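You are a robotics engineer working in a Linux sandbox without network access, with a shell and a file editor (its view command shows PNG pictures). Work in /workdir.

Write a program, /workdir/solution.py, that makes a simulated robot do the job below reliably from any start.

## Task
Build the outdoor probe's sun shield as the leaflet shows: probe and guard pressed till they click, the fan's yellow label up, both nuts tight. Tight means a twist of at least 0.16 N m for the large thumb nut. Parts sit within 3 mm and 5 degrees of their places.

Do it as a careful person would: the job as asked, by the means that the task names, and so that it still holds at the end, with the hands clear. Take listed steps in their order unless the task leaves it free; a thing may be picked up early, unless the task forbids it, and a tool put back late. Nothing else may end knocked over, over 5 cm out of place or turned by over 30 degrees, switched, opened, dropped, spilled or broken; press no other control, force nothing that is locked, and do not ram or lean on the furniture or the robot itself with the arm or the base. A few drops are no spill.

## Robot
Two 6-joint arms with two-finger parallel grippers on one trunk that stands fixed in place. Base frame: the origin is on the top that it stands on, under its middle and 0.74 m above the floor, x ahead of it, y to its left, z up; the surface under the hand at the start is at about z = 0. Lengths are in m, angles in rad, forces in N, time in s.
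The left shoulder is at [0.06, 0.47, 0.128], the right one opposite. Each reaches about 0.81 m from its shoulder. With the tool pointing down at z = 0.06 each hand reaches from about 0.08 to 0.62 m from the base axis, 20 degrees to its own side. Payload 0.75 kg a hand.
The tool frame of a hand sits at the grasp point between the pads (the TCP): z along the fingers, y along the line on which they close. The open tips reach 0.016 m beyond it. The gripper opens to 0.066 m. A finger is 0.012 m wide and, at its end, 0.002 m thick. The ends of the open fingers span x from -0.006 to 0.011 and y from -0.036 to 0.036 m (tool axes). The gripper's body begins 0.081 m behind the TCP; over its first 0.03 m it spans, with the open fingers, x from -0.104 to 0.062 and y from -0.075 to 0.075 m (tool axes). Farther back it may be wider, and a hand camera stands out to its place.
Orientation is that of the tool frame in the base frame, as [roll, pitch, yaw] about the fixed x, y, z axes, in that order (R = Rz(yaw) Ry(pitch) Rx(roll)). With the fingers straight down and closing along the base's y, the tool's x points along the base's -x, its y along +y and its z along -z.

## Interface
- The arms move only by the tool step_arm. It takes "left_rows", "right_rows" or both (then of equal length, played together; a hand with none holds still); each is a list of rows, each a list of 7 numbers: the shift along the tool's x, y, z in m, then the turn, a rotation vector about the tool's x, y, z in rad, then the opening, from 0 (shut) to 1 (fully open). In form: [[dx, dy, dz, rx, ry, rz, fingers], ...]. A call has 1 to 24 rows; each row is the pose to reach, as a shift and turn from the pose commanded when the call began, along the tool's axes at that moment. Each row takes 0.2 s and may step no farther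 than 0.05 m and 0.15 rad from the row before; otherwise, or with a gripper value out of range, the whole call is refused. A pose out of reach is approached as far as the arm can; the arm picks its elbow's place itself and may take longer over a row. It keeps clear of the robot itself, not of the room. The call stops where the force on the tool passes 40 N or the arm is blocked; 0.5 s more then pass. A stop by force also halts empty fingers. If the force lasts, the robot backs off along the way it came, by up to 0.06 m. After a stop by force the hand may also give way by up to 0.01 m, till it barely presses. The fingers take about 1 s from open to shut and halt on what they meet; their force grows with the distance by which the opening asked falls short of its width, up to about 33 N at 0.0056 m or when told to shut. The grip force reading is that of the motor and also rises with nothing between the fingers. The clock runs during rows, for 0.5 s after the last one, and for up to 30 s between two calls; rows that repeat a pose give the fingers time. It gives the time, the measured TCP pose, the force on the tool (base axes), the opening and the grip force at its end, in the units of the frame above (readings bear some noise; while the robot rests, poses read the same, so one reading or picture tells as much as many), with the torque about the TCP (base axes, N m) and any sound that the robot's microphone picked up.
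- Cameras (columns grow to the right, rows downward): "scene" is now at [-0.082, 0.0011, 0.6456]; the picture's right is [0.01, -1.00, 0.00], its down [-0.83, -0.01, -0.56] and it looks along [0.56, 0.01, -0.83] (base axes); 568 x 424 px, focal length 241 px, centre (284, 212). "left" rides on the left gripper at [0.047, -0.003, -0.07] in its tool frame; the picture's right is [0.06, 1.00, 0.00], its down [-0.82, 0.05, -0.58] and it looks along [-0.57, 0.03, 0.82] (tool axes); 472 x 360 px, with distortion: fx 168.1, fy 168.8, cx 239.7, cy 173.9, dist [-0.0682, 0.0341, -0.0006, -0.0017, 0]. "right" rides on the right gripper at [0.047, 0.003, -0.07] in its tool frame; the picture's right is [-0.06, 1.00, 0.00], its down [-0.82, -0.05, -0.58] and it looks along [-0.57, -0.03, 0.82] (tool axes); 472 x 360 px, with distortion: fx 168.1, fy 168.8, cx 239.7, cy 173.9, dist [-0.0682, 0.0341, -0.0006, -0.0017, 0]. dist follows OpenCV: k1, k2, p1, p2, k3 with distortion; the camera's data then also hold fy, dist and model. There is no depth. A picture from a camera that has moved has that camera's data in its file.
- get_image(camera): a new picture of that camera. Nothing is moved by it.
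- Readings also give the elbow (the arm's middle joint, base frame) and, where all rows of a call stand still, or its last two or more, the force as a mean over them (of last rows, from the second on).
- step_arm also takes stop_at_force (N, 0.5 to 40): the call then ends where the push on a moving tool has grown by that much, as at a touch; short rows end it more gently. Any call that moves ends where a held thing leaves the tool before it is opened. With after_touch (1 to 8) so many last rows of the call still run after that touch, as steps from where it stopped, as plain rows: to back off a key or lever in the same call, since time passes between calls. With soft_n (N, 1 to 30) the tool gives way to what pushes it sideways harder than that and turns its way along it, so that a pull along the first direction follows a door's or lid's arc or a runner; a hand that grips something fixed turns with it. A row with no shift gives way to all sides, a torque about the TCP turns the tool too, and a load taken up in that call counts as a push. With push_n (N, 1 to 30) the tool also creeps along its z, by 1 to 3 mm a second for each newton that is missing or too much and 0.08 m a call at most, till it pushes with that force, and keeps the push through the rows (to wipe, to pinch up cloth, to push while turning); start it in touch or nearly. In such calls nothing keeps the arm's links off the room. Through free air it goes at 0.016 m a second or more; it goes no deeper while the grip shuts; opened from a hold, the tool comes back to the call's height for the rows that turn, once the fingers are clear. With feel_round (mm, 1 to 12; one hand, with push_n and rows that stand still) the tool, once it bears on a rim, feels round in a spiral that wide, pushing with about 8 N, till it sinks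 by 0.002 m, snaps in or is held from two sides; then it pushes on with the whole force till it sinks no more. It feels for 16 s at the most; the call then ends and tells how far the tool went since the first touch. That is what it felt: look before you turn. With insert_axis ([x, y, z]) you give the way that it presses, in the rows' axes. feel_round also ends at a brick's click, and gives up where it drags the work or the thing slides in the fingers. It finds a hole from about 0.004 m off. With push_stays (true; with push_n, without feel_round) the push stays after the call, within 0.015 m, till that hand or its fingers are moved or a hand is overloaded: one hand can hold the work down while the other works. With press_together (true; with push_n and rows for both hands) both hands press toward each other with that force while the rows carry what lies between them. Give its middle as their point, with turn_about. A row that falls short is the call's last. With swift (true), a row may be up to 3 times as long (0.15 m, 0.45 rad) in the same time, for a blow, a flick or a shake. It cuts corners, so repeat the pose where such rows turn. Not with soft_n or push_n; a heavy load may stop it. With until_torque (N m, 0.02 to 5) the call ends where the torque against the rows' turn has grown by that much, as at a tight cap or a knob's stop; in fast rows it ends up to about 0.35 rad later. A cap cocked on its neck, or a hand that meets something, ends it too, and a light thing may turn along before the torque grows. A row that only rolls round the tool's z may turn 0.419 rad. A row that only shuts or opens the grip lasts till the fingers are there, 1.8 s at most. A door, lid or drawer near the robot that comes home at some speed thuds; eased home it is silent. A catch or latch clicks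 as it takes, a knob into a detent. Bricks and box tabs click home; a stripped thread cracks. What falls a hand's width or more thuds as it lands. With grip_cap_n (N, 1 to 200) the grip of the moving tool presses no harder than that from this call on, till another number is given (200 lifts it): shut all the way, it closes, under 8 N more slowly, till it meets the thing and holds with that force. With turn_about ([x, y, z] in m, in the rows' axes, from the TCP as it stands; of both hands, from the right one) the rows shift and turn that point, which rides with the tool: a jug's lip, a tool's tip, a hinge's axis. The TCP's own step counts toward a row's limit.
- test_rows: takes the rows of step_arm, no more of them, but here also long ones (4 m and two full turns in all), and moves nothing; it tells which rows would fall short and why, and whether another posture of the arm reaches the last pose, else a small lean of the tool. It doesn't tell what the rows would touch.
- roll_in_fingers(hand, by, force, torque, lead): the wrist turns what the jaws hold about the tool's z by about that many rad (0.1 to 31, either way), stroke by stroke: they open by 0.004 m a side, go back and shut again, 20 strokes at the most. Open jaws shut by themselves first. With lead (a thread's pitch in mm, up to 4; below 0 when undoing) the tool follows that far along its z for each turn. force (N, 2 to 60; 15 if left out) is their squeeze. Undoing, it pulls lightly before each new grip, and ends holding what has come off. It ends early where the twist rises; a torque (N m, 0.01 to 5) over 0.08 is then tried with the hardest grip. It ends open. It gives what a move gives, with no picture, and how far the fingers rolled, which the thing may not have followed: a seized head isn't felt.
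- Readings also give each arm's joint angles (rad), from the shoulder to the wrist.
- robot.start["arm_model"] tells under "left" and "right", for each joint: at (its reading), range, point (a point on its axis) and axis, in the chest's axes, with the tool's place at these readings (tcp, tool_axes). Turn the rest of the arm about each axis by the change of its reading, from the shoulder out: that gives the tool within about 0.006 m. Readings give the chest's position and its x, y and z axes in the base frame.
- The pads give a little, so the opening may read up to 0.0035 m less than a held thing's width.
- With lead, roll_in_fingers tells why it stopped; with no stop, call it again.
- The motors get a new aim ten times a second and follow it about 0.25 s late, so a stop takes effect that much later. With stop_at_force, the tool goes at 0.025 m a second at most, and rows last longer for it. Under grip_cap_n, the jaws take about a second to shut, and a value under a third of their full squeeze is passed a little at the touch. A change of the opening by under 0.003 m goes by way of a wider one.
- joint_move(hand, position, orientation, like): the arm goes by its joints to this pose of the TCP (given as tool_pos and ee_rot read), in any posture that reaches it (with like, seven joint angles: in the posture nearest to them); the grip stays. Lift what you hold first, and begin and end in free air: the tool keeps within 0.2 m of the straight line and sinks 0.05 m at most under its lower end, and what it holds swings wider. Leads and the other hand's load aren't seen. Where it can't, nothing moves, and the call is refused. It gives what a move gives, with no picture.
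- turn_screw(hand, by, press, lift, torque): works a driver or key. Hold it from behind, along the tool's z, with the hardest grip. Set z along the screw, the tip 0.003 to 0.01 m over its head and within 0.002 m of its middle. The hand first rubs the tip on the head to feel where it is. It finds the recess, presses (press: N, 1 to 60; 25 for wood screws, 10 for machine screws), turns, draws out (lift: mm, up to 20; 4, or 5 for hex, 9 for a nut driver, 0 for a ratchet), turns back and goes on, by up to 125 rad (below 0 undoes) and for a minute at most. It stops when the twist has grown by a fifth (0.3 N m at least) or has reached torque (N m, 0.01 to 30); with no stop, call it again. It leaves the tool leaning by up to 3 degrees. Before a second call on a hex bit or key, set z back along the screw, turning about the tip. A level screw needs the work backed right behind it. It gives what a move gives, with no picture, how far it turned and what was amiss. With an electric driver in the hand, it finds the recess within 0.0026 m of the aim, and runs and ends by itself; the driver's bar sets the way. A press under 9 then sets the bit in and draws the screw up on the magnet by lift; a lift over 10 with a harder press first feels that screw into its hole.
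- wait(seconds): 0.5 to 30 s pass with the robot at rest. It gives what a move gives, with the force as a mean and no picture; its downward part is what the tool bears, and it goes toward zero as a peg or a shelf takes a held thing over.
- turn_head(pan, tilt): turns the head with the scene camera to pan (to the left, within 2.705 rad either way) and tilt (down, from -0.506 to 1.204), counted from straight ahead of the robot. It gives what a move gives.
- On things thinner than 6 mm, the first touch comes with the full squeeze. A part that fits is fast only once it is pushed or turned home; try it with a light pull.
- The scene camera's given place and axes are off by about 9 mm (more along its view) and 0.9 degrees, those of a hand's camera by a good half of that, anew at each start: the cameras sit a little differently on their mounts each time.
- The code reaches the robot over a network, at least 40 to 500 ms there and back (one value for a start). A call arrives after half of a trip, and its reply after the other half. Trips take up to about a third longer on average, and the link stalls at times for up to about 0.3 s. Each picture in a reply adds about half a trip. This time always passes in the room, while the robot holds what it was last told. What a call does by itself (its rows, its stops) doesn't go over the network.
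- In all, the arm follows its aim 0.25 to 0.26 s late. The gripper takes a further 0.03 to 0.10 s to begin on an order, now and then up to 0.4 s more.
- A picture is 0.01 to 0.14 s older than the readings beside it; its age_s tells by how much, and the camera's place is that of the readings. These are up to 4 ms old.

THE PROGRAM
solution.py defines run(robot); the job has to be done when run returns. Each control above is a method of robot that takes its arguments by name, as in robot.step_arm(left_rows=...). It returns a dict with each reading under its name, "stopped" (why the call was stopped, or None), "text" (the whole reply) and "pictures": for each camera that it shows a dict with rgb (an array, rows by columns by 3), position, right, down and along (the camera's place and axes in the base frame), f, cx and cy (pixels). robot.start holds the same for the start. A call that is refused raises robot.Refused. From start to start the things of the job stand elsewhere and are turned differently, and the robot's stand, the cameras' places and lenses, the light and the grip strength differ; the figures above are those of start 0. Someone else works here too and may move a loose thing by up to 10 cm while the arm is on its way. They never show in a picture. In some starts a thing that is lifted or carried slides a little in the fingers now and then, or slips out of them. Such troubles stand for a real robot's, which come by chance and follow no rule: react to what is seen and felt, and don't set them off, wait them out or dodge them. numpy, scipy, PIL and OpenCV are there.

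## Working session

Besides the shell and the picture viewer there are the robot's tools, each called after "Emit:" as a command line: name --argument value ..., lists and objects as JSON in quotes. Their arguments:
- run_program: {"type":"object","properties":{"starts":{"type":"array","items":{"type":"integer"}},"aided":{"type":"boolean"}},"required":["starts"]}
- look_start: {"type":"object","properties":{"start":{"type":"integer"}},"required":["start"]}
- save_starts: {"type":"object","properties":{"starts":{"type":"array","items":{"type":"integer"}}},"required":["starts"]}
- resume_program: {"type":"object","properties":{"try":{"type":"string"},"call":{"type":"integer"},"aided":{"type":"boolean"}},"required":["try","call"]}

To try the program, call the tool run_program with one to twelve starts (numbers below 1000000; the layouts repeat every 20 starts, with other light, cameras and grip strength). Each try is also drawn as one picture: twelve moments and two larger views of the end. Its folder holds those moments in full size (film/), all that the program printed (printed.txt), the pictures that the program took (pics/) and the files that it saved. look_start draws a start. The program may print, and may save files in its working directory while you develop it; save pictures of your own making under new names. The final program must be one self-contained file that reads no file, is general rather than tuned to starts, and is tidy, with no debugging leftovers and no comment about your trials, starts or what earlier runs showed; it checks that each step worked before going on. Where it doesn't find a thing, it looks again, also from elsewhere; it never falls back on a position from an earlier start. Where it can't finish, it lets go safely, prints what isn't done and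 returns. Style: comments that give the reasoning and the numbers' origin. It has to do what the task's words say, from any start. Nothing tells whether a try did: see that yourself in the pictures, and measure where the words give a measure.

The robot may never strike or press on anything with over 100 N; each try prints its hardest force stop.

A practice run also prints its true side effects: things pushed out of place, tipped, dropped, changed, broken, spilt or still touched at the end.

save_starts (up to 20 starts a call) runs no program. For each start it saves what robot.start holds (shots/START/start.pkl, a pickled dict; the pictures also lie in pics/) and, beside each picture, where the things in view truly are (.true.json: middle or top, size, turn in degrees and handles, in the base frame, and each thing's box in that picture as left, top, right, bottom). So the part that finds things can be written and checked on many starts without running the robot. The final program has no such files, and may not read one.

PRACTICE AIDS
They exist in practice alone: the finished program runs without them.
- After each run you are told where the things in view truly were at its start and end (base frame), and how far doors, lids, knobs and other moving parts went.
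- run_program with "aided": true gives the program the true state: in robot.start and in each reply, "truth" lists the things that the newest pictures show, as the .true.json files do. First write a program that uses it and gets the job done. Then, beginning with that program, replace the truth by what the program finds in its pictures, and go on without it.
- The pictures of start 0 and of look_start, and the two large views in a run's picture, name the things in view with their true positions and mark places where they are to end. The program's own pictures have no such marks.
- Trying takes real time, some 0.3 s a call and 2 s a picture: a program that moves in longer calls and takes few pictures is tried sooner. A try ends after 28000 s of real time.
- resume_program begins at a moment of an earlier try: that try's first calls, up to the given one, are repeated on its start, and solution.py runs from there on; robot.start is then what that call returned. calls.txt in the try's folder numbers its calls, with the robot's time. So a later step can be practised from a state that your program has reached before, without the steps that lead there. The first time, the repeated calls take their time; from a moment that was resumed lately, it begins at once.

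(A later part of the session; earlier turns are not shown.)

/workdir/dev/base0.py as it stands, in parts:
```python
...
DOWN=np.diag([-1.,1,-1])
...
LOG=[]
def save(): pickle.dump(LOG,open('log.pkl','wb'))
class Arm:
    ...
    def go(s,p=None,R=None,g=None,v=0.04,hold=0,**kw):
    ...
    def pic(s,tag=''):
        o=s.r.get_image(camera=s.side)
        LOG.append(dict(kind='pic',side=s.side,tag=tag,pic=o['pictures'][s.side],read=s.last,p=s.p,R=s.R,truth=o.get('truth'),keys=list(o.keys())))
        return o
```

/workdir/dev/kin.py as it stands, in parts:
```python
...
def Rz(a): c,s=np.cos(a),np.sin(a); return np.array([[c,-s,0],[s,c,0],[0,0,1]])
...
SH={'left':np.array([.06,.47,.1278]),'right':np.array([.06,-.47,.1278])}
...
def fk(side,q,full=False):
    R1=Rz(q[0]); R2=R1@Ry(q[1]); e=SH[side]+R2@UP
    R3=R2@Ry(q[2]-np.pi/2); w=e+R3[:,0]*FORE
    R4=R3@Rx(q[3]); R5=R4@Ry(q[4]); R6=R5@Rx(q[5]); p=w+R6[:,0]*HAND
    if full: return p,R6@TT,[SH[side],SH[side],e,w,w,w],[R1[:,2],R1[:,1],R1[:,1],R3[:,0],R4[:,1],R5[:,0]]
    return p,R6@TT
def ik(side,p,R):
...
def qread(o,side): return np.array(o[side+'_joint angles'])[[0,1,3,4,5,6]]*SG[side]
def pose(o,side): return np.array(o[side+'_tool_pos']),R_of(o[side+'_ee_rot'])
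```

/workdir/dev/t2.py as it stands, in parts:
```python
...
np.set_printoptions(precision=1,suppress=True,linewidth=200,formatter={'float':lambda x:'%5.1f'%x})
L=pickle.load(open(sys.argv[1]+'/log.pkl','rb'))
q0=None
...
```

```bash
cd /workdir; P=runs/004_start0/pics; python3 - <<'E'
import cv2,numpy as np
P='runs/004_start0/pics/'
def c(f,x0,y0,w,h,s):
    im=cv2.rotate(cv2.imread(P+f),cv2.ROTATE_180)[y0:y0+h,x0:x0+w]
    return cv2.resize(im,None,fx=s,fy=s,interpolation=cv2.INTER_CUBIC)
a=np.hstack([c('086_left.png',165,160,170,110,4),c('084_left.png',150,150,170,110,4)])
b=np.hstack([c('061_right.png',5,245,85,55,8),c('068_right.png',25,195,85,55,8)])
cv2.imwrite('v/a.png',np.vstack([a,b]))
E
```

```text
(no output)
```

View /workdir/v/a.png

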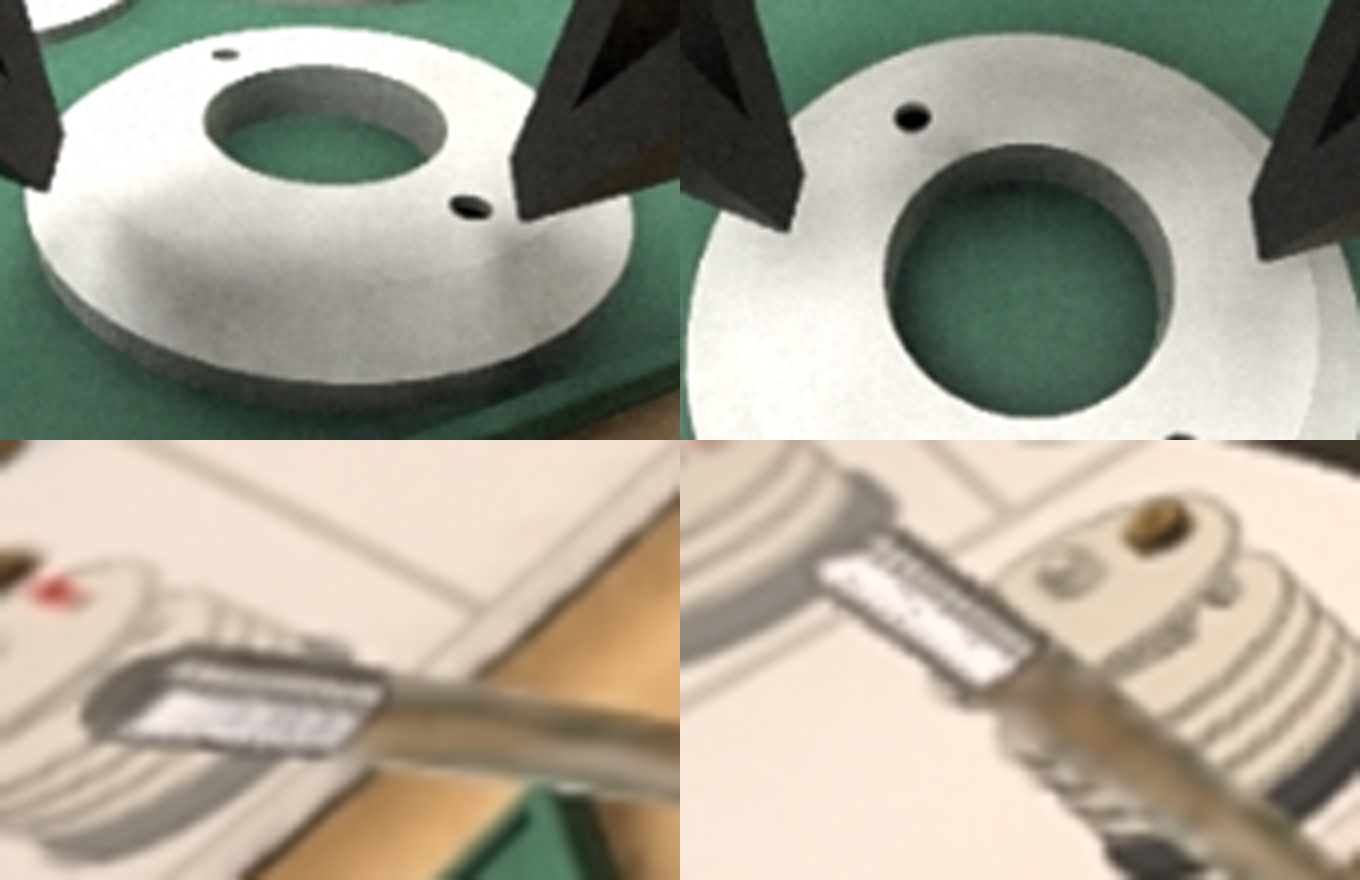

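```bash
cd /workdir; cat > dev/vis.py <<'E'
import numpy as np, cv2
from scipy.ndimage import map_coordinates
from scipy.optimize import least_squares
from kin import *
def expm(w): return cv2.Rodrigues(np.asarray(w,float))[0]
def logm(R): return Rot.from_matrix(R).as_rotvec()
def cam_pose(pic):
    R=np.stack([pic['right'],pic['down'],pic['along']],1); u,_,v=np.linalg.svd(R); return np.array(pic['position']),u@v
def proj(pic,P,T):
    c=(P-T[0])@T[1]; z=np.maximum(c[...,2],1e-3); x=c[...,0]/z; y=c[...,1]/z
    k1,k2,p1,p2,_=pic.get('dist',np.zeros(5)); r2=x*x+y*y; g=1+k1*r2+k2*r2*r2
    return np.stack([pic['f']*(x*g+2*p1*x*y+p2*(r2+2*x*x))+pic['cx']-PO,pic.get('fy',pic['f'])*(y*g+p1*(r2+2*y*y)+2*p2*x*y)+pic['cy']-PO],-1)
PO=0.5
def samp(img,px): return map_coordinates(img,[px[...,1],px[...,0]],order=1,mode='nearest')
def finger_mask(rgb):
    g=cv2.GaussianBlur(rgb.max(2),(0,0),1.0); m=(g<85).astype(np.uint8)
    n,l=cv2.connectedComponents(cv2.morphologyEx(m,cv2.MORPH_OPEN,np.ones((5,5))))
    return m
def edges(img,px,n,reach,pol):
    s=np.arange(-reach-3,reach+3.01,0.5); v=samp(img,px[:,None]+n[:,None]*s[None,:,None])
    g=np.gradient(v,axis=1)*2*pol[:,None]; w=np.exp(-0.5*(s/(reach))**2)*(abs(s)<=reach)
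    k=np.argmax(g*w,1); i=np.arange(len(k)); c=s[k]
    for _ in range(4):
        ww=np.maximum(g-0.15*g[i,k][:,None],0)*np.clip(2.5-abs(s-c[:,None]),0,1); c=(ww*s).sum(1)/(ww.sum(1)+1e-9)
    return c,g[i,k]
def circ(r,z,n,c=(0,0)):
    a=np.arange(n)*2*np.pi/n; u=np.stack([np.cos(a),np.sin(a),0*a],1)
    return u*r+[c[0],c[1],z],u
def normals(pic,P,U,T):
    px=proj(pic,P,T); t=proj(pic,P+1e-4*np.cross([0,0,1.],U),T)-px; n=np.stack([t[:,1],-t[:,0]],1); n/=np.linalg.norm(n,axis=1)[:,None]+1e-12
    n*=np.sign(((proj(pic,P+1e-4*U,T)-px)*n).sum(1))[:,None]; return px,n
E
cat > dev/cal1.py <<'E'
import pickle,sys; from vis import *
import vis
np.set_printoptions(precision=2,suppress=True,linewidth=200)
run=sys.argv[1]
L=pickle.load(open(run+'/log.pkl','rb')); pics=[l for l in L if l['kind']=='pic']
objs=[('ring',.269,.362,.005,20),('ring',.231,.134,0,90),('ring',.409,.444,.005,-85),('deck',.421,.305,.005,-85),('roof',.432,-.083,.005,-90)]
O=np.array([[*o[1:4],np.radians(o[4])] for o in objs])
D0=np.array([.008,.024,.042,.004,.018,0,0,0]) # zskirt, rin, hole dist, hole r, deck rin, bias, cx, cy
def model(kind,D,o):
    parts=[(*circ(.06,D[0],60),-1,0)]
    if kind=='ring': parts.append((*circ(D[1],.014,36),1,1))
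    for sg in (1,-1): parts.append((*circ(D[3],.014,8,(sg*D[2],0)),1,2))
    P=np.vstack([p[0] for p in parts]); U=np.vstack([p[1] for p in parts]); pol=np.concatenate([np.full(len(p[0]),p[2]) for p in parts]); idn=np.concatenate([np.full(len(p[0]),p[3]) for p in parts])
    R=Rz(o[3]); return P@R.T+o[:3],U@R.T,pol,idn
def allm(D,O):
    m=[model(k[0],D,o) for k,o in zip(objs,O)]; return [np.concatenate([x[i] for x in m]) for i in range(4)]
masks={}
for s in ('left','right'):
    mx=np.percentile([l['pic']['rgb'].max(2) for l in pics if l['side']==s],75,axis=0); m=(mx<110).astype(np.uint8); m[:3]=1;m[-3:]=1;m[:,:3]=1;m[:,-3:]=1
    masks[s]=cv2.dilate(m,np.ones((9,9)))
def match(l,T,D,O,reach):
    P,U,pol,idn=allm(D,O); px,n=normals(l['pic'],P,U,T); v=T[0]-P; dist=np.linalg.norm(v,axis=1); v/=dist[:,None]
    ok=(samp(masks[l['side']],px)==0)&((P-T[0])@T[1][:,2]>0.03)&(dist<0.45)
    ok&=~((idn==0)&((v*U).sum(1)*0.55+v[:,2]*0.83<0.1)); ok&=~((idn==2)&(dist/v[:,2]>0.25))
    c,g=edges(l['img'],px,n,reach,pol); ok&=g>12
    return np.nonzero(ok)[0],(px+n*c[:,None])[ok],n[ok],pol[ok]
def ap(T,x): return T[0]+x[:3],T[1]@expm(x[3:])
mean={'left':None,'right':None}
for s in mean:
    ps=[l for l in pics if l['side']==s]
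    for l in ps: l['img']=l['pic']['rgb'][...,2].astype(np.float32)*0.6+l['pic']['rgb'][...,1]*0.4; l['T0']=cam_pose(l['pic'])
    P,U,pol,idn=allm(D0,O); k=idn<2
    for l in ps:
        px,n=normals(l['pic'],P[k],U[k],l['T0']); im=cv2.GaussianBlur(l['img'],(0,0),1.5); best=(-1e9,)
        for a in np.arange(-.12,.121,.015):
            for b in np.arange(-.12,.121,.015):
                for c in (-.04,0,.04):
                    x=np.array([0,0,0,a,b,c]); px=proj(l['pic'],P[k],ap(l['T0'],x)); ok=samp(masks[s],px)==0
                    sc=((samp(im,px+2*n)-samp(im,px-2*n))*pol[k]*ok).sum()
                    if sc>best[0]: best=(sc,x)
        l['x']=best[1]
D=D0.copy()
def fit1(l,reaches):
    for reach in reaches:
        i,e,n,pol=l['m']=match(l,ap(l['T0'],l['x']),D,O,reach); P=allm(D,O)[0][i]
        f=lambda x:np.r_[((proj(l['pic'],P,ap(l['T0'],x))+D[6:8]*1e3-e)*n).sum(1)+pol*D[5]*1e3,x[:3]/0.05,x[3:]/0.5]
        r=least_squares(f,l['x'],loss='cauchy',f_scale=reach/5,x_scale=1e-3); l['x']=r.x
    l['n']=len(i); l['rms']=np.median(abs(r.fun)) if len(i) else 9; l['J']=r.jac
for l in pics: fit1(l,(8,6,4,3,2))
O0=O.copy()
for it in range(2):
    good=[l for l in pics if l['n']>80 and l['rms']<0.4]
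    def F(z):
        D=z[:8];O=z[8:28].reshape(5,4); P=allm(D,O)[0]; r=[((O-O0)/[.0004,.0004,.0003,.006]).ravel()*0.3]
        for k,l in enumerate(good):
            i,e,n,pol=l['m']; r.append(((proj(l['pic'],P[i],ap(l['T0'],z[28+6*k:34+6*k]))+D[6:8]*1e3-e)*n).sum(1)+pol*D[5]*1e3)
        return np.concatenate(r)
    r=least_squares(F,np.r_[D,O.ravel(),np.concatenate([l['x'] for l in good])],loss='cauchy',f_scale=0.3,x_scale=1e-3,max_nfev=8)
    D=r.x[:8];O=r.x[8:28].reshape(5,4)
    for k,l in enumerate(good): l['x']=r.x[28+6*k:34+6*k]
    print(len(good),D*1e3,np.median(abs(r.fun)));
    for l in pics: fit1(l,(3,2))
print((O-O0)*1e3)
for l in pics: l['T']=ap(l['T0'],l['x']); del l['img']
pickle.dump((pics,D,O),open(run+'/cal.pkl','wb'))
for l in pics[::3]:
    p,R=pose(l['read'],l['side']); dR=l['T'][1]@l['T0'][1].T
    print(l['side'][0],l['n'],'%.2f'%l['rms'],'cam',l['x'][:3]*1e3,'tcp',(l['T'][0]+dR@(p-l['T0'][0])-p)*1e3,'rot',np.degrees(logm(dR)),'q',qread(l['read'],l['side']))
E
cd dev; (time python3 cal1.py ../runs/005_start0) > /tmp/a.txt 2>&1 & python3 cal1.py ../runs/005_start20 >/tmp/b.txt 2>&1; wait; cat /tmp/a.txt /tmp/b.txt
```

```text
29 [ 6.17 24.78 41.5   5.   18.   -0.18  0.11 -0.06] 0.11881832523022476
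29 [ 6.44 24.9  28.69 -4.06 18.   -0.15  0.08  0.33] 0.07042166287544896
[[-0.42 -0.    0.02 -4.07]
 [-0.27 -0.1  -0.19  0.82]
 [ 0.14  0.34 -0.09 -0.24]
 [ 0.15 -0.29  0.09 -0.49]
 [ 0.14  0.09  0.41  0.02]]
l 118 0.07 cam [ 9.4   5.36 -0.45] tcp [5.14 8.21 0.85] rot [ 0.33  1.97 -3.24] q [-0.92 -0.06  1.79 -0.2   1.35  1.57]
l 256 0.09 cam [2.4  2.03 0.51] tcp [2.39 4.71 2.56] rot [ 0.23  2.34 -3.06] q [-0.92  0.23  1.34 -0.06  1.78  3.03]
l 150 0.08 cam [ 2.32  1.16 -1.29] tcp [1.49 3.69 0.5 ] rot [ 0.76  1.99 -2.47] q [-0.82  0.16  1.89  0.04  1.12  3.02]
l 205 0.07 cam [ 5.48 14.14 -0.32] tcp [ 3.05 13.31 -2.5 ] rot [ 1.79  1.   -2.36] q [-1.3  -0.41  2.2   0.22  1.02 -0.81]
l 129 0.07 cam [11.58  8.83  2.55] tcp [ 6.02 10.93  2.51] rot [ 1.11  2.88 -2.99] q [-0.98  0.69  0.6   0.13  1.91  1.  ]
l 89 0.07 cam [ 3.78 11.08  1.99] tcp [-0.67  8.71  1.89] rot [-1.01  2.02 -2.93] q [-0.62  0.34  1.69 -0.27  1.2   0.17]
l 50 0.08 cam [ 8.1   6.55 -0.09] tcp [5.87 7.69 1.76] rot [-0.36  1.56 -1.41] q [-0.92  0.13  1.57 -0.43  1.45  1.64]
l 50 0.05 cam [ 2.8  11.52  2.73] tcp [-1.28  9.04  2.19] rot [-0.76  1.91 -3.05] q [-0.71  0.43  1.49 -0.27  1.24 -0.15]
l 129 0.08 cam [ 9.6  14.31  0.93] tcp [ 5.52 15.47 -1.01] rot [ 1.73  0.96 -3.06] q [-1.55 -0.6   2.07  0.1   1.46 -0.07]
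l 101 0.08 cam [-0.3   1.98  1.4 ] tcp [0.41 3.56 3.26] rot [-0.54  3.12 -2.44] q [-0.85 -0.02  1.9  -0.02  1.78 -2.93]
l 85 0.06 cam [-1.19  1.5  -2.32] tcp [-1.46  2.13 -0.9 ] rot [-0.54  3.14 -1.48] q [-0.3   0.31  1.85  0.44  1.33 -2.64]
l 86 0.07 cam [-1.98  9.82  3.54] tcp [-4.05  8.23 -0.05] rot [-0.45  3.6  -1.33] q [-0.44  0.25  1.48  0.54  1.56 -0.68]
l 38 0.05 cam [-1.08  6.12  1.75] tcp [-0.01  6.48  3.7 ] rot [ 0.18  3.76 -0.79] q [-1.06  0.22  1.83  0.34  2.   -3.04]
l 221 0.07 cam [ 7.17 10.53  8.29] tcp [ 1.62 10.61  6.96] rot [ 0.33  4.3  -1.11] q [-1.    0.16  1.66  0.29  1.98 -0.07]
r 26 0.04 cam [-1.    1.79 -3.41] tcp [ 1.14  1.39 -3.98] rot [ 0.01 -1.25  0.92] q [ 1.09  0.53  0.97 -0.06  1.9   3.06]
r 46 0.04 cam [-0.87  1.67 -8.22] tcp [ 0.99  0.47 -6.57] rot [-1.79 -1.21  1.13] q [ 0.76  0.43  1.28 -0.09  1.54  0.96]
r 32 0.04 cam [ 1.27 -0.98 -3.8 ] tcp [ 2.58 -0.65 -4.54] rot [ 0.31 -1.38 -0.07] q [ 1.11  0.68  0.48 -0.31  2.18  3.06]
r 32 0.04 cam [ 2.98 -0.67 -2.36] tcp [ 4.56 -0.83 -2.7 ] rot [ 0.08 -0.81  0.75] q [ 1.1   0.69  0.48 -0.32  2.18  3.06]

real	0m31.548s
user	0m29.297s
sys	0m0.578s
29 [ 6.47 25.06 41.88  4.12 18.   -0.11  0.08  0.23] 0.13478232577476576
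29 [   6.44   24.85 -110.1  -102.29   18.     -0.16    0.18    0.29] 0.07206862413280263
[[-0.24  0.08  3.01 16.41]
 [-0.25 -0.05  2.86  0.03]
 [ 0.25  0.47  2.89 -0.28]
 [ 0.3  -0.38  3.03  7.05]
 [ 0.03  0.13  3.62 -0.  ]]
l 122 0.09 cam [12.29  6.64 11.28] tcp [ 8.3   9.5  12.27] rot [ 0.32  1.56 -3.2 ] q [-0.92 -0.06  1.79 -0.2   1.35  1.57]
l 267 0.06 cam [ 6.36 -4.41 11.91] tcp [ 6.18 -1.93 13.77] rot [-0.01  2.3  -3.06] q [-0.92  0.23  1.33 -0.06  1.78  3.03]
l 153 0.07 cam [ 5.68 -4.63 11.14] tcp [ 4.8  -2.34 12.72] rot [ 0.51  1.93 -2.52] q [-0.82  0.15  1.91  0.03  1.11  3.02]
l 219 0.07 cam [-0.95 15.54 10.4 ] tcp [-3.49 14.94  8.04] rot [ 1.92  1.01 -2.32] q [-1.3  -0.41  2.21  0.21  1.02 -0.81]
l 123 0.07 cam [11.54  8.39 15.53] tcp [ 6.23 10.61 15.4 ] rot [ 1.18  2.65 -2.88] q [-1.    0.64  0.78  0.13  1.78  0.98]
l 76 0.07 cam [ 1.8  11.66 14.44] tcp [-2.63  9.54 14.29] rot [-0.84  1.95 -2.9 ] q [-0.63  0.37  1.74 -0.28  1.13  0.15]
l 23 0.49 cam [-24.8   30.52 -24.39] tcp [  3.79   8.74 -24.41] rot [ 0.37  0.46 28.65] q [-0.94  0.14  1.64 -0.44  1.38  1.67]
l 20 0.18 cam [20.87 13.52  0.11] tcp [10.81  4.9   1.04] rot [-5.26  5.64 -4.63] q [-0.71  0.46  1.53 -0.28  1.18 -0.14]
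l 123 0.08 cam [ 8.21 16.76 12.31] tcp [ 4.29 18.12 10.26] rot [ 1.81  0.8  -2.93] q [-1.56 -0.61  2.15  0.09  1.39 -0.07]
l 104 0.07 cam [ 4.59 -6.97 10.3 ] tcp [ 4.91 -5.73 12.  ] rot [-0.8   3.15 -2.15] q [-0.86  0.01  1.96 -0.02  1.71 -2.94]
l 24 0.36 cam [-0.49 52.55 17.9 ] tcp [-17.71   9.86  -5.2 ] rot [-16.88 -11.51  33.85] q [-0.34  0.34  1.89  0.45  1.27 -2.68]
l 91 0.06 cam [-7.33  2.2  12.5 ] tcp [-9.36  1.07  9.05] rot [ 0.25  3.62 -1.33] q [-0.54  0.24  1.52  0.57  1.49 -0.76]
l 109 0.09 cam [ 0.38 -6.87  4.29] tcp [ 1.46 -6.52  7.05] rot [ 1.05  3.91 -0.91] q [-1.13  0.26  1.81  0.38  1.95 -3.06]
l 255 0.08 cam [ 4.94  4.73 20.78] tcp [-0.27  5.56 19.36] rot [ 0.99  4.04 -1.28] q [-1.14  0.24  1.54  0.32  2.01 -0.07]
r 26 0.04 cam [-0.96  3.15 -1.  ] tcp [ 3.53  0.97 -0.63] rot [-1.37 -2.48  2.05] q [ 1.08  0.53  0.95 -0.06  1.92  3.06]
r 41 0.06 cam [-2.16  4.52  2.07] tcp [1.33 4.8  4.38] rot [-1.38 -2.21  2.34] q [ 0.76  0.43  1.27 -0.09  1.56  0.95]
r 36 0.04 cam [-0.84  3.94  4.4 ] tcp [2.86 2.1  5.37] rot [-1.36 -1.78  1.84] q [ 1.11  0.68  0.52 -0.3   2.13  3.05]
r 34 0.04 cam [-2.34  3.65  2.63] tcp [0.87 2.28 3.11] rot [-1.11 -2.27  0.92] q [ 1.1   0.72  0.46 -0.31  2.17  3.06]
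```

```bash
cd /workdir/dev; cat > t3.py <<'E'
import pickle,sys; from vis import *
pics,D,O=pickle.load(open('../runs/005_start0/cal.pkl','rb'))
out=[]
for o,z in [(O[0],.014),(O[1],.014),(O[3],.014),(O[3],.024),(O[4],.014),(np.array([.367,.107,0,-np.pi/2]),.008)]:
    c=[l for l in pics if l['n']>(40 if l['side']=='right' else 100) and l['rms']<.1 and 60<proj(l['pic'],o[:3],l['T'])[0]<410 and 40<proj(l['pic'],o[:3],l['T'])[1]<130]
    l=min(c,key=lambda l:np.linalg.norm(l['T'][0]-o[:3]))
    g=np.arange(-70,70.01,.25)*1e-3; X,Y=np.meshgrid(g,g); P=np.stack([X,Y,0*X+z],-1)@Rz(o[3]).T+o[:3]
    px=proj(l['pic'],P,l['T']).astype(np.float32)+(D[6:8]*1e3).astype(np.float32); im=cv2.remap(l['pic']['rgb'][...,::-1].copy(),px[...,0],px[...,1],cv2.INTER_CUBIC)
    for k in range(0,561,40): cv2.line(im,(k,276),(k,284),(0,0,255)); cv2.line(im,(276,k),(284,k),(0,0,255))
    out.append(im)
cv2.imwrite('../v/a.png',np.vstack([np.hstack(out[:3]),np.hstack(out[3:])]))
E
python3 t3.py
```

```text
(no output)
```

View /workdir/v/a.png

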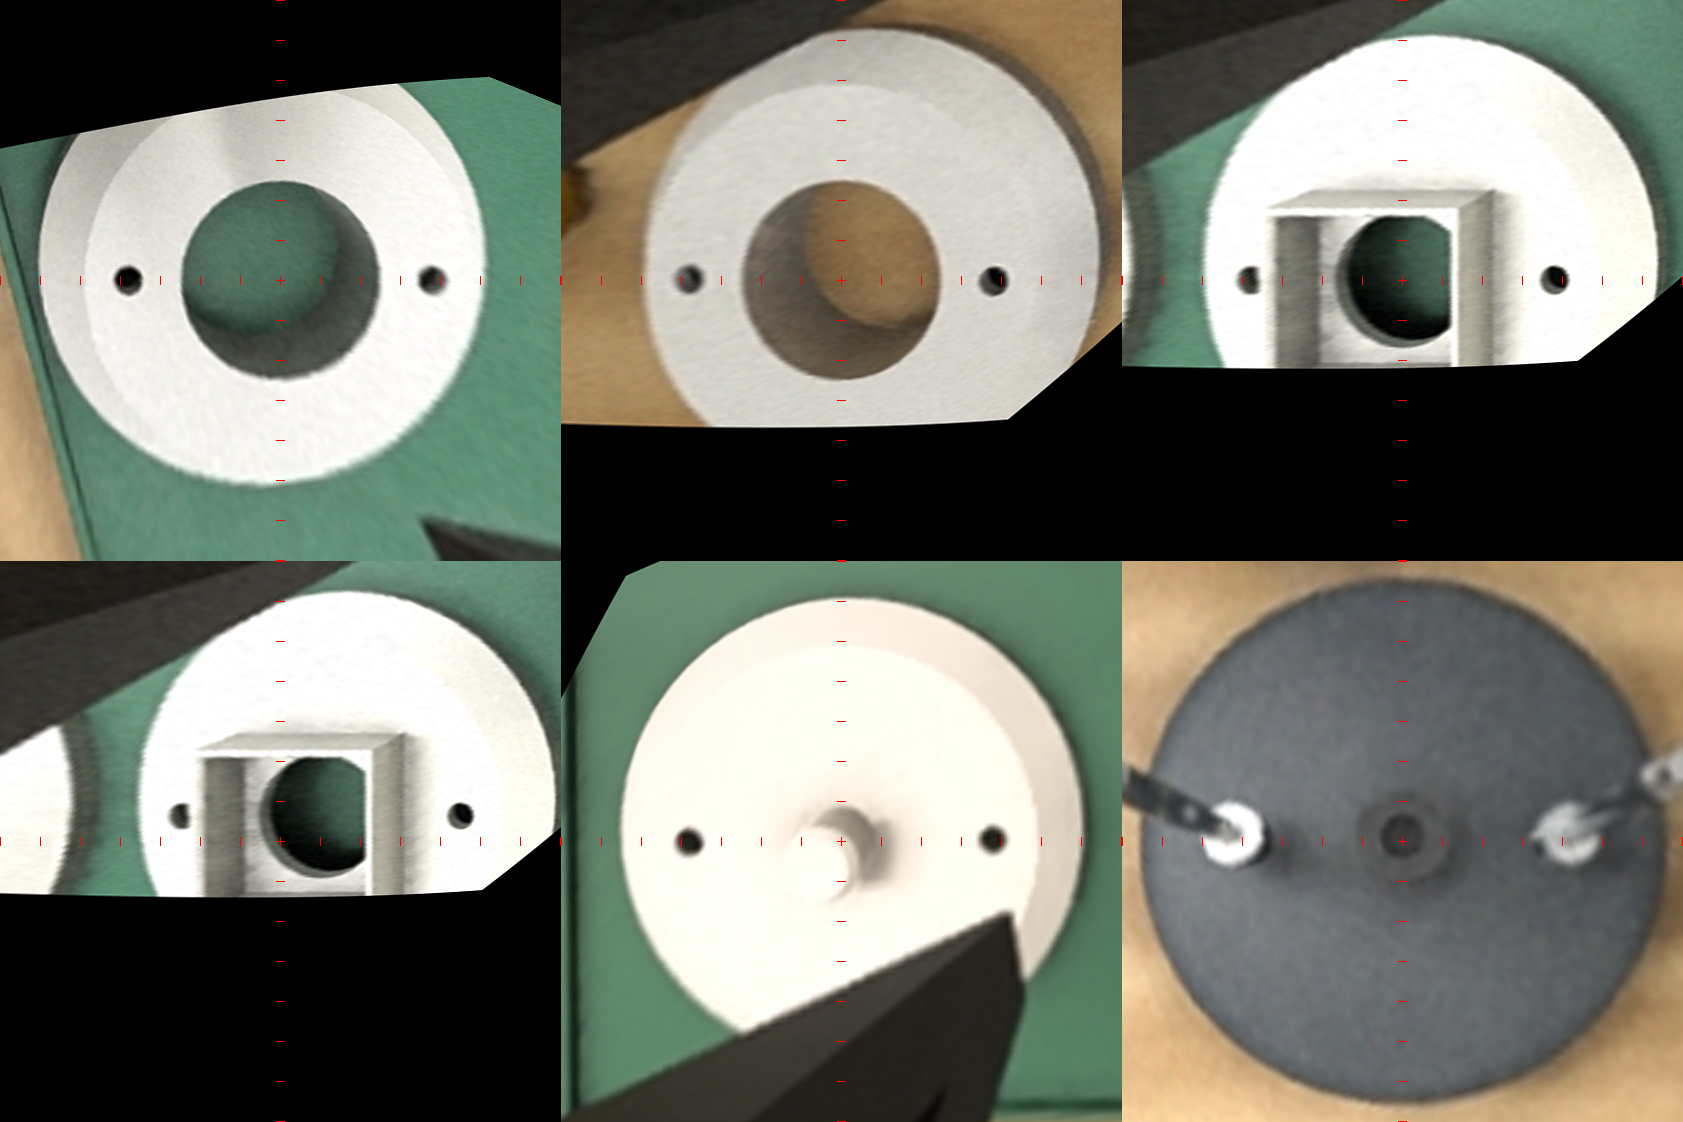

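```bash
cd /workdir/dev; sed -i 's/D0=np.array(\[.008,.024,.042,.004/D0=np.array([.0063,.025,.038,.00375/; s/for l in pics\[::3\]:/for l in []:/' cal1.py; python3 cal1.py ../runs/005_start0 > /tmp/a.txt 2>&1 & python3 cal1.py ../runs/005_start20 >/tmp/b.txt 2>&1; wait; cat /tmp/a.txt /tmp/b.txt
cat > cal2.py <<'E'
import pickle,sys; from vis import *
np.set_printoptions(precision=2,suppress=True,linewidth=200)
def grav(side,q):
    p,R,pts,ax=fk(side,q,True); w=pts[3]; e=pts[2]
    ms=[(0.8,(pts[0]+2*e)/3,1),(0.7,(e+w)/2,2),(0.85,w+R[:,2]*0.09-R[:,0]*0.018,5)]
    return np.array([sum(np.cross(c-pts[j],[0,0,-9.81*m])@ax[j] for m,c,k in ms if k>=j) for j in range(6)])
for run in sys.argv[1:]:
    pics,D,O=pickle.load(open(run+'/cal.pkl','rb')); s='left'
    G=[l for l in pics if l['side']==s and l['n']>80 and l['rms']<.15]
    for l in G:
        p,R=pose(l['read'],s); l['q']=ik(s,p,R); l['M']=(R.T@(l['T0'][0]-p),R.T@l['T0'][1]); l['tau']=grav(s,l['q']); l['W']=np.linalg.cholesky(l['J'].T@l['J']).T
        l['S']=np.linalg.inv(np.linalg.cholesky(np.linalg.inv(l['J'].T@l['J'])*0.2**2+np.diag([.0003]*3+[.0015]*3)**2))
    Mp=np.median([l['M'][0] for l in G],0); MR=Rot.from_matrix([l['M'][1] for l in G]).mean().as_matrix()
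    print('mount',Mp*1e3,np.std([l['M'][0] for l in G],0)*1e3,np.round(logm(MR),5).tolist())
    for l in G:
        R=l['T0'][1]@MR.T; l['q']=ik(s,l['T0'][0]-R@Mp,R)
    def res(z,raw=False):
        r=[]
        for l in G:
            q=l['q']; dq=z[:6]+z[12:18]*l['tau']+z[24:30]*(q-[-.8,.2,1.6,0,1.5,0])+z[30:36]*np.tanh(l['tau']/0.05)+z[36:42]*np.sin(q)+z[42:48]*np.cos(q)
            p,R=fk(s,q+dq); B=expm(z[21:24]); p=B@(p-SH[s])+SH[s]+z[18:21]; R=B@R
            c=p+R@(Mp+z[6:9]); Rc=R@MR@expm(z[9:12]); e=np.r_[l['T'][0]-c,logm(Rc.T@l['T'][1])]
            r.append(e if raw else l['S']@e)
        return np.array(r)
    for name,sig in [('off+mount',[.05]*6+[.005]*3+[.01]*3+[0]*36),('+flex',[.05]*6+[.005]*3+[.01]*3+[.02]*6+[0]*30),('+base',[.05]*6+[.005]*3+[.01]*3+[.02]*6+[.01]*6+[0]*24),('flex+gain',[.05]*6+[.005]*3+[.01]*3+[.02]*6+[0]*6+[.02]*6+[0]*18),('flex+play',[.05]*6+[.005]*3+[.01]*3+[.02]*6+[0]*12+[.01]*6+[0]*12),('all',[.05]*6+[.005]*3+[.01]*3+[.02]*6+[.01]*6+[.02]*6+[.01]*18)]:
        sig=np.array(sig); k=sig>0
        def full(y): z=np.zeros(48); z[k]=y*sig[k]; return z
        r=least_squares(lambda y:np.r_[res(full(y)).ravel(),y],np.zeros(k.sum())); z=full(r.x)
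        print(name,'chi2 %.0f'%(2*r.cost),len(G)*6,'rms',res(z,True).std(0)*1e3)
        for nm,row in zip('off mount flex base gain play sin cos'.split(),z.reshape(-1,6)):
            if row.any(): print('    ',nm,row*1e3)
E
python3 cal2.py ../runs/005_start0 ../runs/005_start20
```

```text
29 [ 6.49 25.09 38.21  3.44 18.   -0.14  0.2   0.43] 0.09967422963166545
29 [ 6.45 24.89 37.86  3.71 18.05 -0.15  0.07  0.35] 0.07342273149387764
[[-0.46  0.07  0.01 -5.37]
 [-0.29 -0.06 -0.2   7.34]
 [ 0.13  0.45 -0.11  2.27]
 [ 0.12 -0.2   0.08 -4.94]
 [ 0.19  0.05  0.27 -0.02]]
30 [ 6.43 25.07 38.04  3.38 18.   -0.11  0.05  0.24] 0.10858836065104877
30 [   6.47   24.88   37.99    3.53 3289.36   -0.18    0.16    0.24] 0.07160762811556526
[[ -0.41   0.13 -33.98  -3.94]
 [ -0.27  -0.09 -34.15   0.13]
 [  0.06   0.65 -34.09  -3.67]
 [  0.23  -0.24 -33.93  -2.74]
 [  0.14   0.18 -33.29  -0.03]]
mount [ 46.37  -2.23 -69.92] [1.13 1.04 0.48] [-0.49016, -0.46126, 1.45911]
off+mount chi2 2616 174 rms [1.5  2.37 0.8  4.45 3.81 2.96]
     off [ 24.03   0.79  -8.72 -16.78  37.8   72.84]
     mount [ 3.67  2.72  1.13  1.01 -8.33 -2.95]
+flex chi2 2473 174 rms [1.4  2.33 0.78 4.31 4.43 3.38]
     off [ 24.22   1.17 -10.56 -16.98  39.22  73.2 ]
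     mount [ 3.48  2.74  1.38 -0.67 -8.26 -2.88]
     flex [  0.    -0.1    0.44  -3.73  12.32 -31.13]
+base chi2 96 174 rms [0.43 0.48 0.32 1.51 1.18 0.94]
     off [  4.53  -2.48   2.89 -17.31  35.57  54.94]
     mount [ 3.16  2.53  0.48  2.34 -6.19 -2.27]
     flex [ 0.   -0.09 -1.28 -2.67 -1.49 -4.68]
     base [ 6.45  3.62  0.39 -3.21  4.95  0.18]
flex+gain chi2 2177 174 rms [1.66 1.85 0.79 4.42 4.9  3.16]
     off [ 24.14  30.1  -31.77 -17.87  39.27  73.88]
     mount [ 3.08  2.56  1.26 -0.73 -8.16 -2.74]
     flex [  0.    -5.04   6.51  11.08   9.37 -32.33]
     gain [-6.32 34.76  6.88 14.12  3.93  0.33]
flex+play chi2 2447 174 rms [1.39 2.34 0.78 4.26 4.33 3.34]
     off [ 24.24   1.16 -10.63 -16.9   39.08  73.22]
     mount [ 3.49  2.75  1.47 -0.71 -8.26 -2.88]
     flex [ -0.    -0.11   0.51  -0.49   3.76 -24.16]
     play [ 0.    0.04 -0.43 -0.8   2.53 -0.47]
all chi2 55 174 rms [0.35 0.31 0.25 1.37 1.07 0.71]
     off [ -0.12  -2.59  -2.27 -17.36  34.14  54.68]
     mount [ 2.97  2.55  0.98  1.4  -6.12 -2.23]
     flex [ 0.   -1.26  0.67  3.87  2.72  2.46]
     base [ 6.69  3.06  1.24 -2.9   5.61 -0.  ]
     gain [ 6.15  9.46  1.64  1.99  3.14 -0.04]
     play [-0.   -0.1  -0.09  0.13  0.2  -1.05]
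     sin [-6.53  1.02  1.35  1.79  0.44  0.87]
     cos [ 1.    5.39 -1.35  0.52 -0.63  0.07]
mount [ 47.46  -3.08 -69.64] [0.67 1.09 0.37] [-0.49022, -0.46174, 1.45921]
off+mount chi2 14354 180 rms [3.42 5.43 3.2  3.08 7.71 9.49]
     off [ 14.54  30.12  24.96 -18.12 -25.55  57.65]
     mount [10.87  1.46  4.79  4.51 -6.13 -1.99]
+flex chi2 9189 180 rms [ 2.46  4.53  2.45 12.12 10.58  9.69]
     off [ 14.26  42.59 -25.18 -13.37  -9.26  58.69]
     mount [  8.74   1.89   8.97 -12.75  -3.64  -0.26]
     flex [  -0.     -2.77   12.52   56.98   51.25 -129.05]
+base chi2 126 180 rms [0.46 0.43 0.34 1.3  1.35 1.04]
     off [  4.66  -3.19   4.26 -17.23  32.6   54.77]
     mount [ 7.35  1.94 -8.88  4.   -3.9  -0.62]
     flex [ -0.    -0.02  -0.83  -3.91  -1.95 -10.11]
     base [  5.85   0.78 -33.07  -3.9    4.31   0.19]
flex+gain chi2 5296 180 rms [ 1.62  3.01  1.68  8.07 10.74  8.77]
     off [  15.63  258.15 -112.38  -14.75  -21.9    60.22]
     mount [ 6.16  2.04  5.31 -8.99 -4.2  -0.57]
     flex [   0.    -40.7    42.03   67.06   42.71 -166.64]
     gain [ -7.63 230.19   9.56  13.15  25.71   2.78]
flex+play chi2 9043 180 rms [ 2.33  4.55  2.43 12.41 10.46  9.42]
     off [ 14.38  40.95 -23.17 -13.42  -9.44  58.66]
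     mount [  8.86   1.83   8.75 -11.8   -3.98  -0.49]
     flex [  -0.     -2.76   12.35   65.83   62.42 -153.31]
     play [-0.    1.63 -0.93 -3.34 -4.86  1.67]
all chi2 92 180 rms [0.37 0.3  0.31 1.23 1.21 0.76]
     off [ -0.71 -11.26   4.8  -18.36  33.55  54.54]
     mount [ 7.23  1.98 -8.68  2.75 -3.69 -0.5 ]
     flex [-0.    0.82 -0.96  4.63  3.74  5.63]
     base [  6.02   0.29 -32.99  -3.39   5.18  -0.03]
     gain [ 5.01 -0.89  1.    4.2   3.68 -0.06]
     play [-0.   -0.45  0.19 -0.07  0.28 -1.14]
     sin [-6.49 -0.79  0.79  1.46 -0.3   0.88]
     cos [ 2.27  2.17 -1.82  1.61 -0.75  0.05]
```

```bash
cd /workdir; cat dev/base0.py dev/kin.py > solution.py; cat >> solution.py <<'E'
def rows_p(A,ps,tag,**kw):
    rows=[]
    for p,R in ps:
        rows.append([float(x) for x in [*(A.R.T@(p-A.p)),*Rot.from_matrix(A.R.T@R).as_rotvec(),A.g]])
    o=A.r.step_arm(**{A.side+'_rows':rows},**kw); A.p,A.R=p,R; A.last=o
    LOG.append(dict(kind='move',tag=tag,side=A.side,p=A.p,R=A.R,g=A.g,o=o))
def run(robot):
    LOG.append(dict(kind='start',o=robot.start))
    L=Arm(robot,'left'); R=Arm(robot,'right')
    R.go([0.3,-0.2,0.22],DOWN)
    L.go([0.37,0.11,0.2],Rz(-0.86)@DOWN)
    p0,R0=L.p,L.R
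    q0=ik('left',L.p,L.R)
    for k in range(8): rows_p(L,[(p0,R0)],'zero')
    for k in range(8):
        o=robot.wait(seconds=0.5); LOG.append(dict(kind='move',tag='wait',side='left',p=L.p,R=L.R,g=1,o=o))
    Z=np.array([0,0,1.])
    for n in (3,3,3,10,10,10):
        rows_p(L,[(p0+Z*0.03,R0)],'up')
        rows_p(L,[(p0+Z*0.03*(1-(i+1)/n),R0) for i in range(n)],'down%d'%n)
        rows_p(L,[(p0,R0)],'  zero')
    for k in range(10): rows_p(L,[(p0-Z*0.001*(k+1),R0)],'creep')
    rng=np.random.default_rng(0)
    for t in range(3):
        qd=q0+rng.uniform(-.03,.03,6); qc=qd.copy()
        for k in range(10):
            rows_p(L,[fk('left',qc)]*2,'int'); LOG[-1]['des']=fk('left',qd)
            qc=qc+0.8*(qd-ik('left',L.pos,L.rot))
    save()
E
cat > dev/t2.py <<'E'
import pickle,sys; from kin import *
np.set_printoptions(precision=1,suppress=True,linewidth=200,formatter={'float':lambda x:'%5.1f'%x})
L=pickle.load(open(sys.argv[1]+'/log.pkl','rb'))
B=Rz(0.86)
for l in L:
    if l['kind']!='move' or 'tag' not in l: continue
    s=l['side']; o=l['o']; p,R=pose(o,s); qc=ik(s,l['p'],l['R']); qi=qread(o,s)
    pd=l['des'][0] if 'des' in l else l['p']
    print('%-7s'%l['tag'],B@(p-pd)*1e3,' '.join('%3.0f'%x for x in (qi-qc)*1e3),B@np.array(o['left_ft_force']))
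E
```

```text
(no output)
```

Emit:
run_program --starts '[1]'

```text
start 1: the program ran to its end; ended at 77 s after 76 calls; force stops 0; side effects: none; picture: runs/006_start1/film.png
truly, at the start (base frame, m): shield foot middle [0.395, 0.092, 0.073], turned -86.0 degrees; louvre ring middle [0.259, 0.424, 0.012], turned -79.0 degrees; short spacer middle [0.215, 0.129, 0.008], turned 70.0 degrees; short spacer middle [0.246, 0.05, 0.008], turned 151.0 degrees; louvre ring middle [0.285, 0.286, 0.012], turned -79.0 degrees; short spacer middle [0.415, -0.193, 0.013], turned -56.0 degrees; short spacer middle [0.519, -0.231, 0.008], turned -14.0 degrees; louvre ring middle [0.396, 0.45, 0.012], turned -79.0 degrees; short spacer middle [0.299, -0.266, 0.013], turned -88.0 degrees; short spacer middle [0.19, 0.093, 0.008], turned 36.0 degrees; fan deck middle [0.422, 0.313, 0.017], turned -79.0 degrees; small fan middle [0.114, -0.119, 0.01], turned -65.0 degrees; shield roof middle [0.423, -0.098, 0.019], turned -176.0 degrees; long spacer middle [0.1, -0.199, 0.019], turned -34.0 degrees; long spacer middle [0.563, -0.188, 0.019], turned -119.0 degrees; long probe middle [0.34, -0.012, 0.027], turned 118.0 degrees
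truly, at the end (base frame, m): shield foot middle [0.395, 0.092, 0.073], turned -86.0 degrees; louvre ring middle [0.259, 0.424, 0.012], turned -79.0 degrees; short spacer middle [0.215, 0.129, 0.008], turned 70.0 degrees; short spacer middle [0.246, 0.05, 0.008], turned 151.0 degrees; louvre ring middle [0.285, 0.286, 0.012], turned -79.0 degrees; short spacer middle [0.415, -0.193, 0.013], turned -56.0 degrees; short spacer middle [0.519, -0.231, 0.008], turned -14.0 degrees; louvre ring middle [0.396, 0.45, 0.012], turned -79.0 degrees; short spacer middle [0.299, -0.266, 0.013], turned -88.0 degrees; fan deck middle [0.422, 0.313, 0.017], turned -79.0 degrees; small fan middle [0.114, -0.119, 0.01], turned -65.0 degrees; shield roof middle [0.423, -0.098, 0.019], turned -176.0 degrees; long spacer middle [0.1, -0.199, 0.019], turned -34.0 degrees; long spacer middle [0.563, -0.188, 0.019], turned -119.0 degrees; long probe middle [0.34, -0.012, 0.027], turned 118.0 degrees; sintered probe guard middle [0.146, 0.123, 0.013], turned 60.0 degrees
```

```bash
cd /workdir/dev; python3 t2.py ../runs/006*
```

```text
zero    [ -1.1   1.1   1.9]  -0  -3   0   5   5  -3 [ -7.4  -1.3  -2.2]
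zero    [ -0.9   1.1   2.0]  -0  -3  -2   5   5  -3 [ -6.0   0.0  -1.6]
zero    [ -0.9   1.0   2.0]  -0  -3  -2   5   5  -3 [ -5.0   0.2  -1.9]
zero    [ -0.9   1.0   2.0]  -0  -3  -2   5   5  -3 [ -5.2  -0.2  -1.3]
zero    [ -0.7   0.9   2.1]  -0  -3  -2   5   5  -3 [ -5.1  -0.7  -0.9]
zero    [ -0.7   0.9   2.1]  -0  -3  -3   5   5  -3 [ -5.0  -0.1  -1.0]
zero    [ -0.6   0.8   2.1]  -0  -3  -3   5   5  -3 [ -5.7  -0.3  -2.1]
zero    [ -0.6   0.9   2.1]  -0  -2  -3   5   5  -3 [ -4.5  -0.6  -1.7]
wait    [ -0.5   0.8   2.1]  -0  -2  -3   5   6  -3 [ -5.4   0.4  -1.4]
wait    [ -0.4   0.7   2.1]  -0  -2  -3   5   6  -3 [ -4.1  -0.5  -1.1]
wait    [ -0.4   0.7   2.1]  -0  -2  -5   5   6  -3 [ -3.8   0.3  -1.4]
wait    [ -0.3   0.8   2.1]  -0  -2  -5   5   6  -3 [ -3.6  -0.1  -0.8]
wait    [ -0.3   0.8   2.1]  -0  -2  -5   5   6  -3 [ -3.4   0.6  -1.2]
wait    [ -0.3   0.8   2.1]  -0  -2  -5   5   6  -3 [ -3.2   1.2  -0.4]
wait    [ -0.2   0.7   2.0]  -0  -2  -5   5   6  -3 [ -3.2   0.1  -1.4]
wait    [ -0.2   0.7   2.0]  -0   0  -5   5   6  -3 [ -2.5   0.6  -1.2]
up      [ -2.0   0.8   0.3]  -0  -8  14   5  -4  -2 [ -5.8  -0.5  -2.2]
down3   [  0.7   0.8   0.3]  -0   7 -12   5  10  -2 [  4.3  -0.4   2.3]
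  zero  [  0.7   0.8   0.1]  -0   7 -12   5  10  -2 [  3.7  -0.3   1.7]
up      [ -2.2   0.6  -4.4]  -0  -8  28   5 -15  -2 [ -5.2  -0.0  -2.7]
down3   [  1.3   0.7   2.4]  -0   7 -19   5  13  -2 [  2.9  -1.1   2.6]
  zero  [  1.4   0.5   1.8]  -0   7 -17   5  12  -2 [  1.7  -0.6   1.6]
up      [  0.0   0.6   0.8]  -0   1  -4   5   4  -2 [ -6.7  -0.1  -2.9]
down3   [  1.8   0.6  -2.0]  -0  16 -19   5  15  -2 [  4.9   0.7   1.5]
  zero  [  1.8   0.6  -2.2]  -0  16 -19   5  13  -2 [  5.2  -0.0   1.8]
up      [ -0.5   0.5  -0.1]  -0   2  -2   5   4  -2 [ -5.3   0.2  -3.3]
down10  [  1.2   0.6  -4.6]  -0  16 -10   5  10  -2 [  7.2  -1.2   2.1]
  zero  [  1.0   0.6  -4.8]  -0  16  -9   5   8  -2 [  5.5   0.1   1.7]
up      [ -0.7   0.4  -1.8]  -0   1   5   5   1  -2 [ -4.4  -0.5  -2.9]
down10  [  1.2   0.4  -3.2]  -0  16 -14   5  13  -2 [  6.3  -0.4   2.3]
  zero  [  1.2   0.4  -3.1]  -0  16 -14   5  13  -2 [  4.4  -0.5   1.9]
up      [ -0.8   0.7  -2.4]  -0   1   9   5  -1  -2 [ -5.8   1.2  -3.0]
down10  [  1.1   0.4  -4.6]  -0  14  -9   5   8  -2 [  7.5   0.6   3.3]
  zero  [  1.1   0.4  -4.7]  -0  14  -7   5   6  -2 [  6.3   0.1   2.1]
creep   [  1.5   0.4  -4.2]  -0  15  -8   5   6  -2 [  6.0  -0.3   2.4]
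creep   [  1.5   0.4  -3.2]  -0  15 -12   5   8  -2 [  5.3   0.5   1.9]
creep   [  0.9   0.4  -4.7]  -0  15  -7   5   6  -2 [  5.9   0.3   1.4]
creep   [  1.0   0.4  -4.6]  -0  13  -6   5   6  -2 [  6.8   0.4   1.9]
creep   [  1.0   0.4  -3.9]  -0  14  -9   5   8  -2 [  5.7  -0.1   2.3]
creep   [  1.3   0.3  -2.9]  -2  14 -11   5  10  -2 [  4.2   0.1   1.4]
creep   [  1.0   0.3  -3.7]  -2  14 -10   5   8  -2 [  5.1  -1.2   1.9]
creep   [  1.0   0.3  -3.5]  -2  14 -10   5   9  -2 [  6.7  -0.1   1.4]
creep   [  1.1   0.2  -2.5]  -2  14 -14   5  11  -2 [  2.6  -0.5   1.4]
creep   [  1.9   0.4  -1.7]  -2  15 -18   5  11  -2 [  4.1  -0.3   1.0]
int     [  1.0  -0.6 -11.4]  -3  26  -2   3   7  -4 [  1.8  -0.0  -1.1]
int     [  0.6  -0.3   0.1]  -3  22  -4   3   5  -0 [  6.1   0.0   1.8]
int     [  0.5  -0.3   0.3]  -4  24  -7   4   6   2 [  5.6  -0.4   1.2]
int     [  0.4  -0.7   0.8]  -5  22  -7   3   5   2 [  6.1  -0.3   1.6]
int     [  0.4   0.0   1.0]  -6  20  -9   4   5   0 [  5.1   0.7   0.4]
int     [ -0.1   0.2   0.7]  -5  18  -8   3   1  -1 [  8.4  -0.4   2.7]
int     [ -1.1   0.1   1.2]  -4  17  -9   2   8  -1 [ -1.2  -0.2  -2.0]
int     [ -0.6   0.1   1.5]  -2  15  -9   1   9  -2 [  1.1   0.9  -0.2]
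int     [  0.6   0.2   1.5]  -1  13 -10  -0   6  -3 [  4.8   0.6   1.9]
int     [ -0.2   0.3   1.5]  -0  10  -9  -2   5  -3 [  2.3  -0.3  -0.2]
int     [  0.9   0.8   4.5]   1  -4  -5  -2  -0   9 [ -0.3  -0.2   2.1]
int     [ -0.1   0.7   0.9]   2  -3  -8   2   3   5 [ -2.9   0.6  -0.5]
int     [  0.1   1.0  -1.2]   2   1 -11   6   6   3 [ -2.5   0.2  -0.5]
int     [ -0.1  -0.1  -1.3]   2   4 -13   3   8   2 [ -2.1   0.8  -0.7]
int     [  0.1  -0.1  -1.4]   2   7 -12   3  11   1 [  1.9   0.8   1.3]
int     [  0.4  -0.1  -3.5]   3  11  -9   2   4   4 [  6.3   0.1   1.5]
int     [ -0.3  -0.2  -3.4]   2  14  -4   2   3   7 [  0.5  -0.2  -1.0]
int     [ -0.6  -0.3  -2.9]   2  17  -0   1   4   1 [  1.7   1.0  -0.9]
int     [ -0.8  -0.4  -2.4]   3  19   2  -1   6   1 [  4.7   0.8  -1.0]
int     [ -0.3  -0.2  -1.7]   1  21   4   2   6  -1 [  1.5  -0.5  -1.3]
int     [  3.1  -1.4  -7.6]  -7  21  -6   7  -2  -5 [  8.7  -0.1   1.3]
int     [ -0.7  -0.9  -2.0]  -8  18   1   7  -2  -5 [  8.5  -0.2   2.4]
int     [ -0.6   0.3  -2.1]  -6  18   3   7  -2  -3 [  3.7   0.5   0.3]
int     [ -0.9   0.5  -0.9]  -6  20   6   8   1  -3 [  4.7   0.2   0.3]
int     [ -0.9   0.5  -0.5]  -5  17   9   8   2  -2 [  2.6  -0.1  -0.6]
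int     [  0.2   0.7   1.6]  -4  16   5   8   2  -1 [ -0.5  -0.7  -1.9]
int     [  0.3   0.7   1.8]  -3  15   2   8   3  -0 [  4.2   0.2   0.7]
int     [  0.7   0.5   0.9]  -2  13   3   7  -3   1 [  6.5  -0.2   2.5]
int     [  0.0   0.5   1.0]  -1  10   4   7  -6   1 [  2.9   0.0   0.8]
int     [ -1.0   0.5   1.9]  -0   7   5   7  -2   2 [ -1.6  -0.3  -3.3]
```

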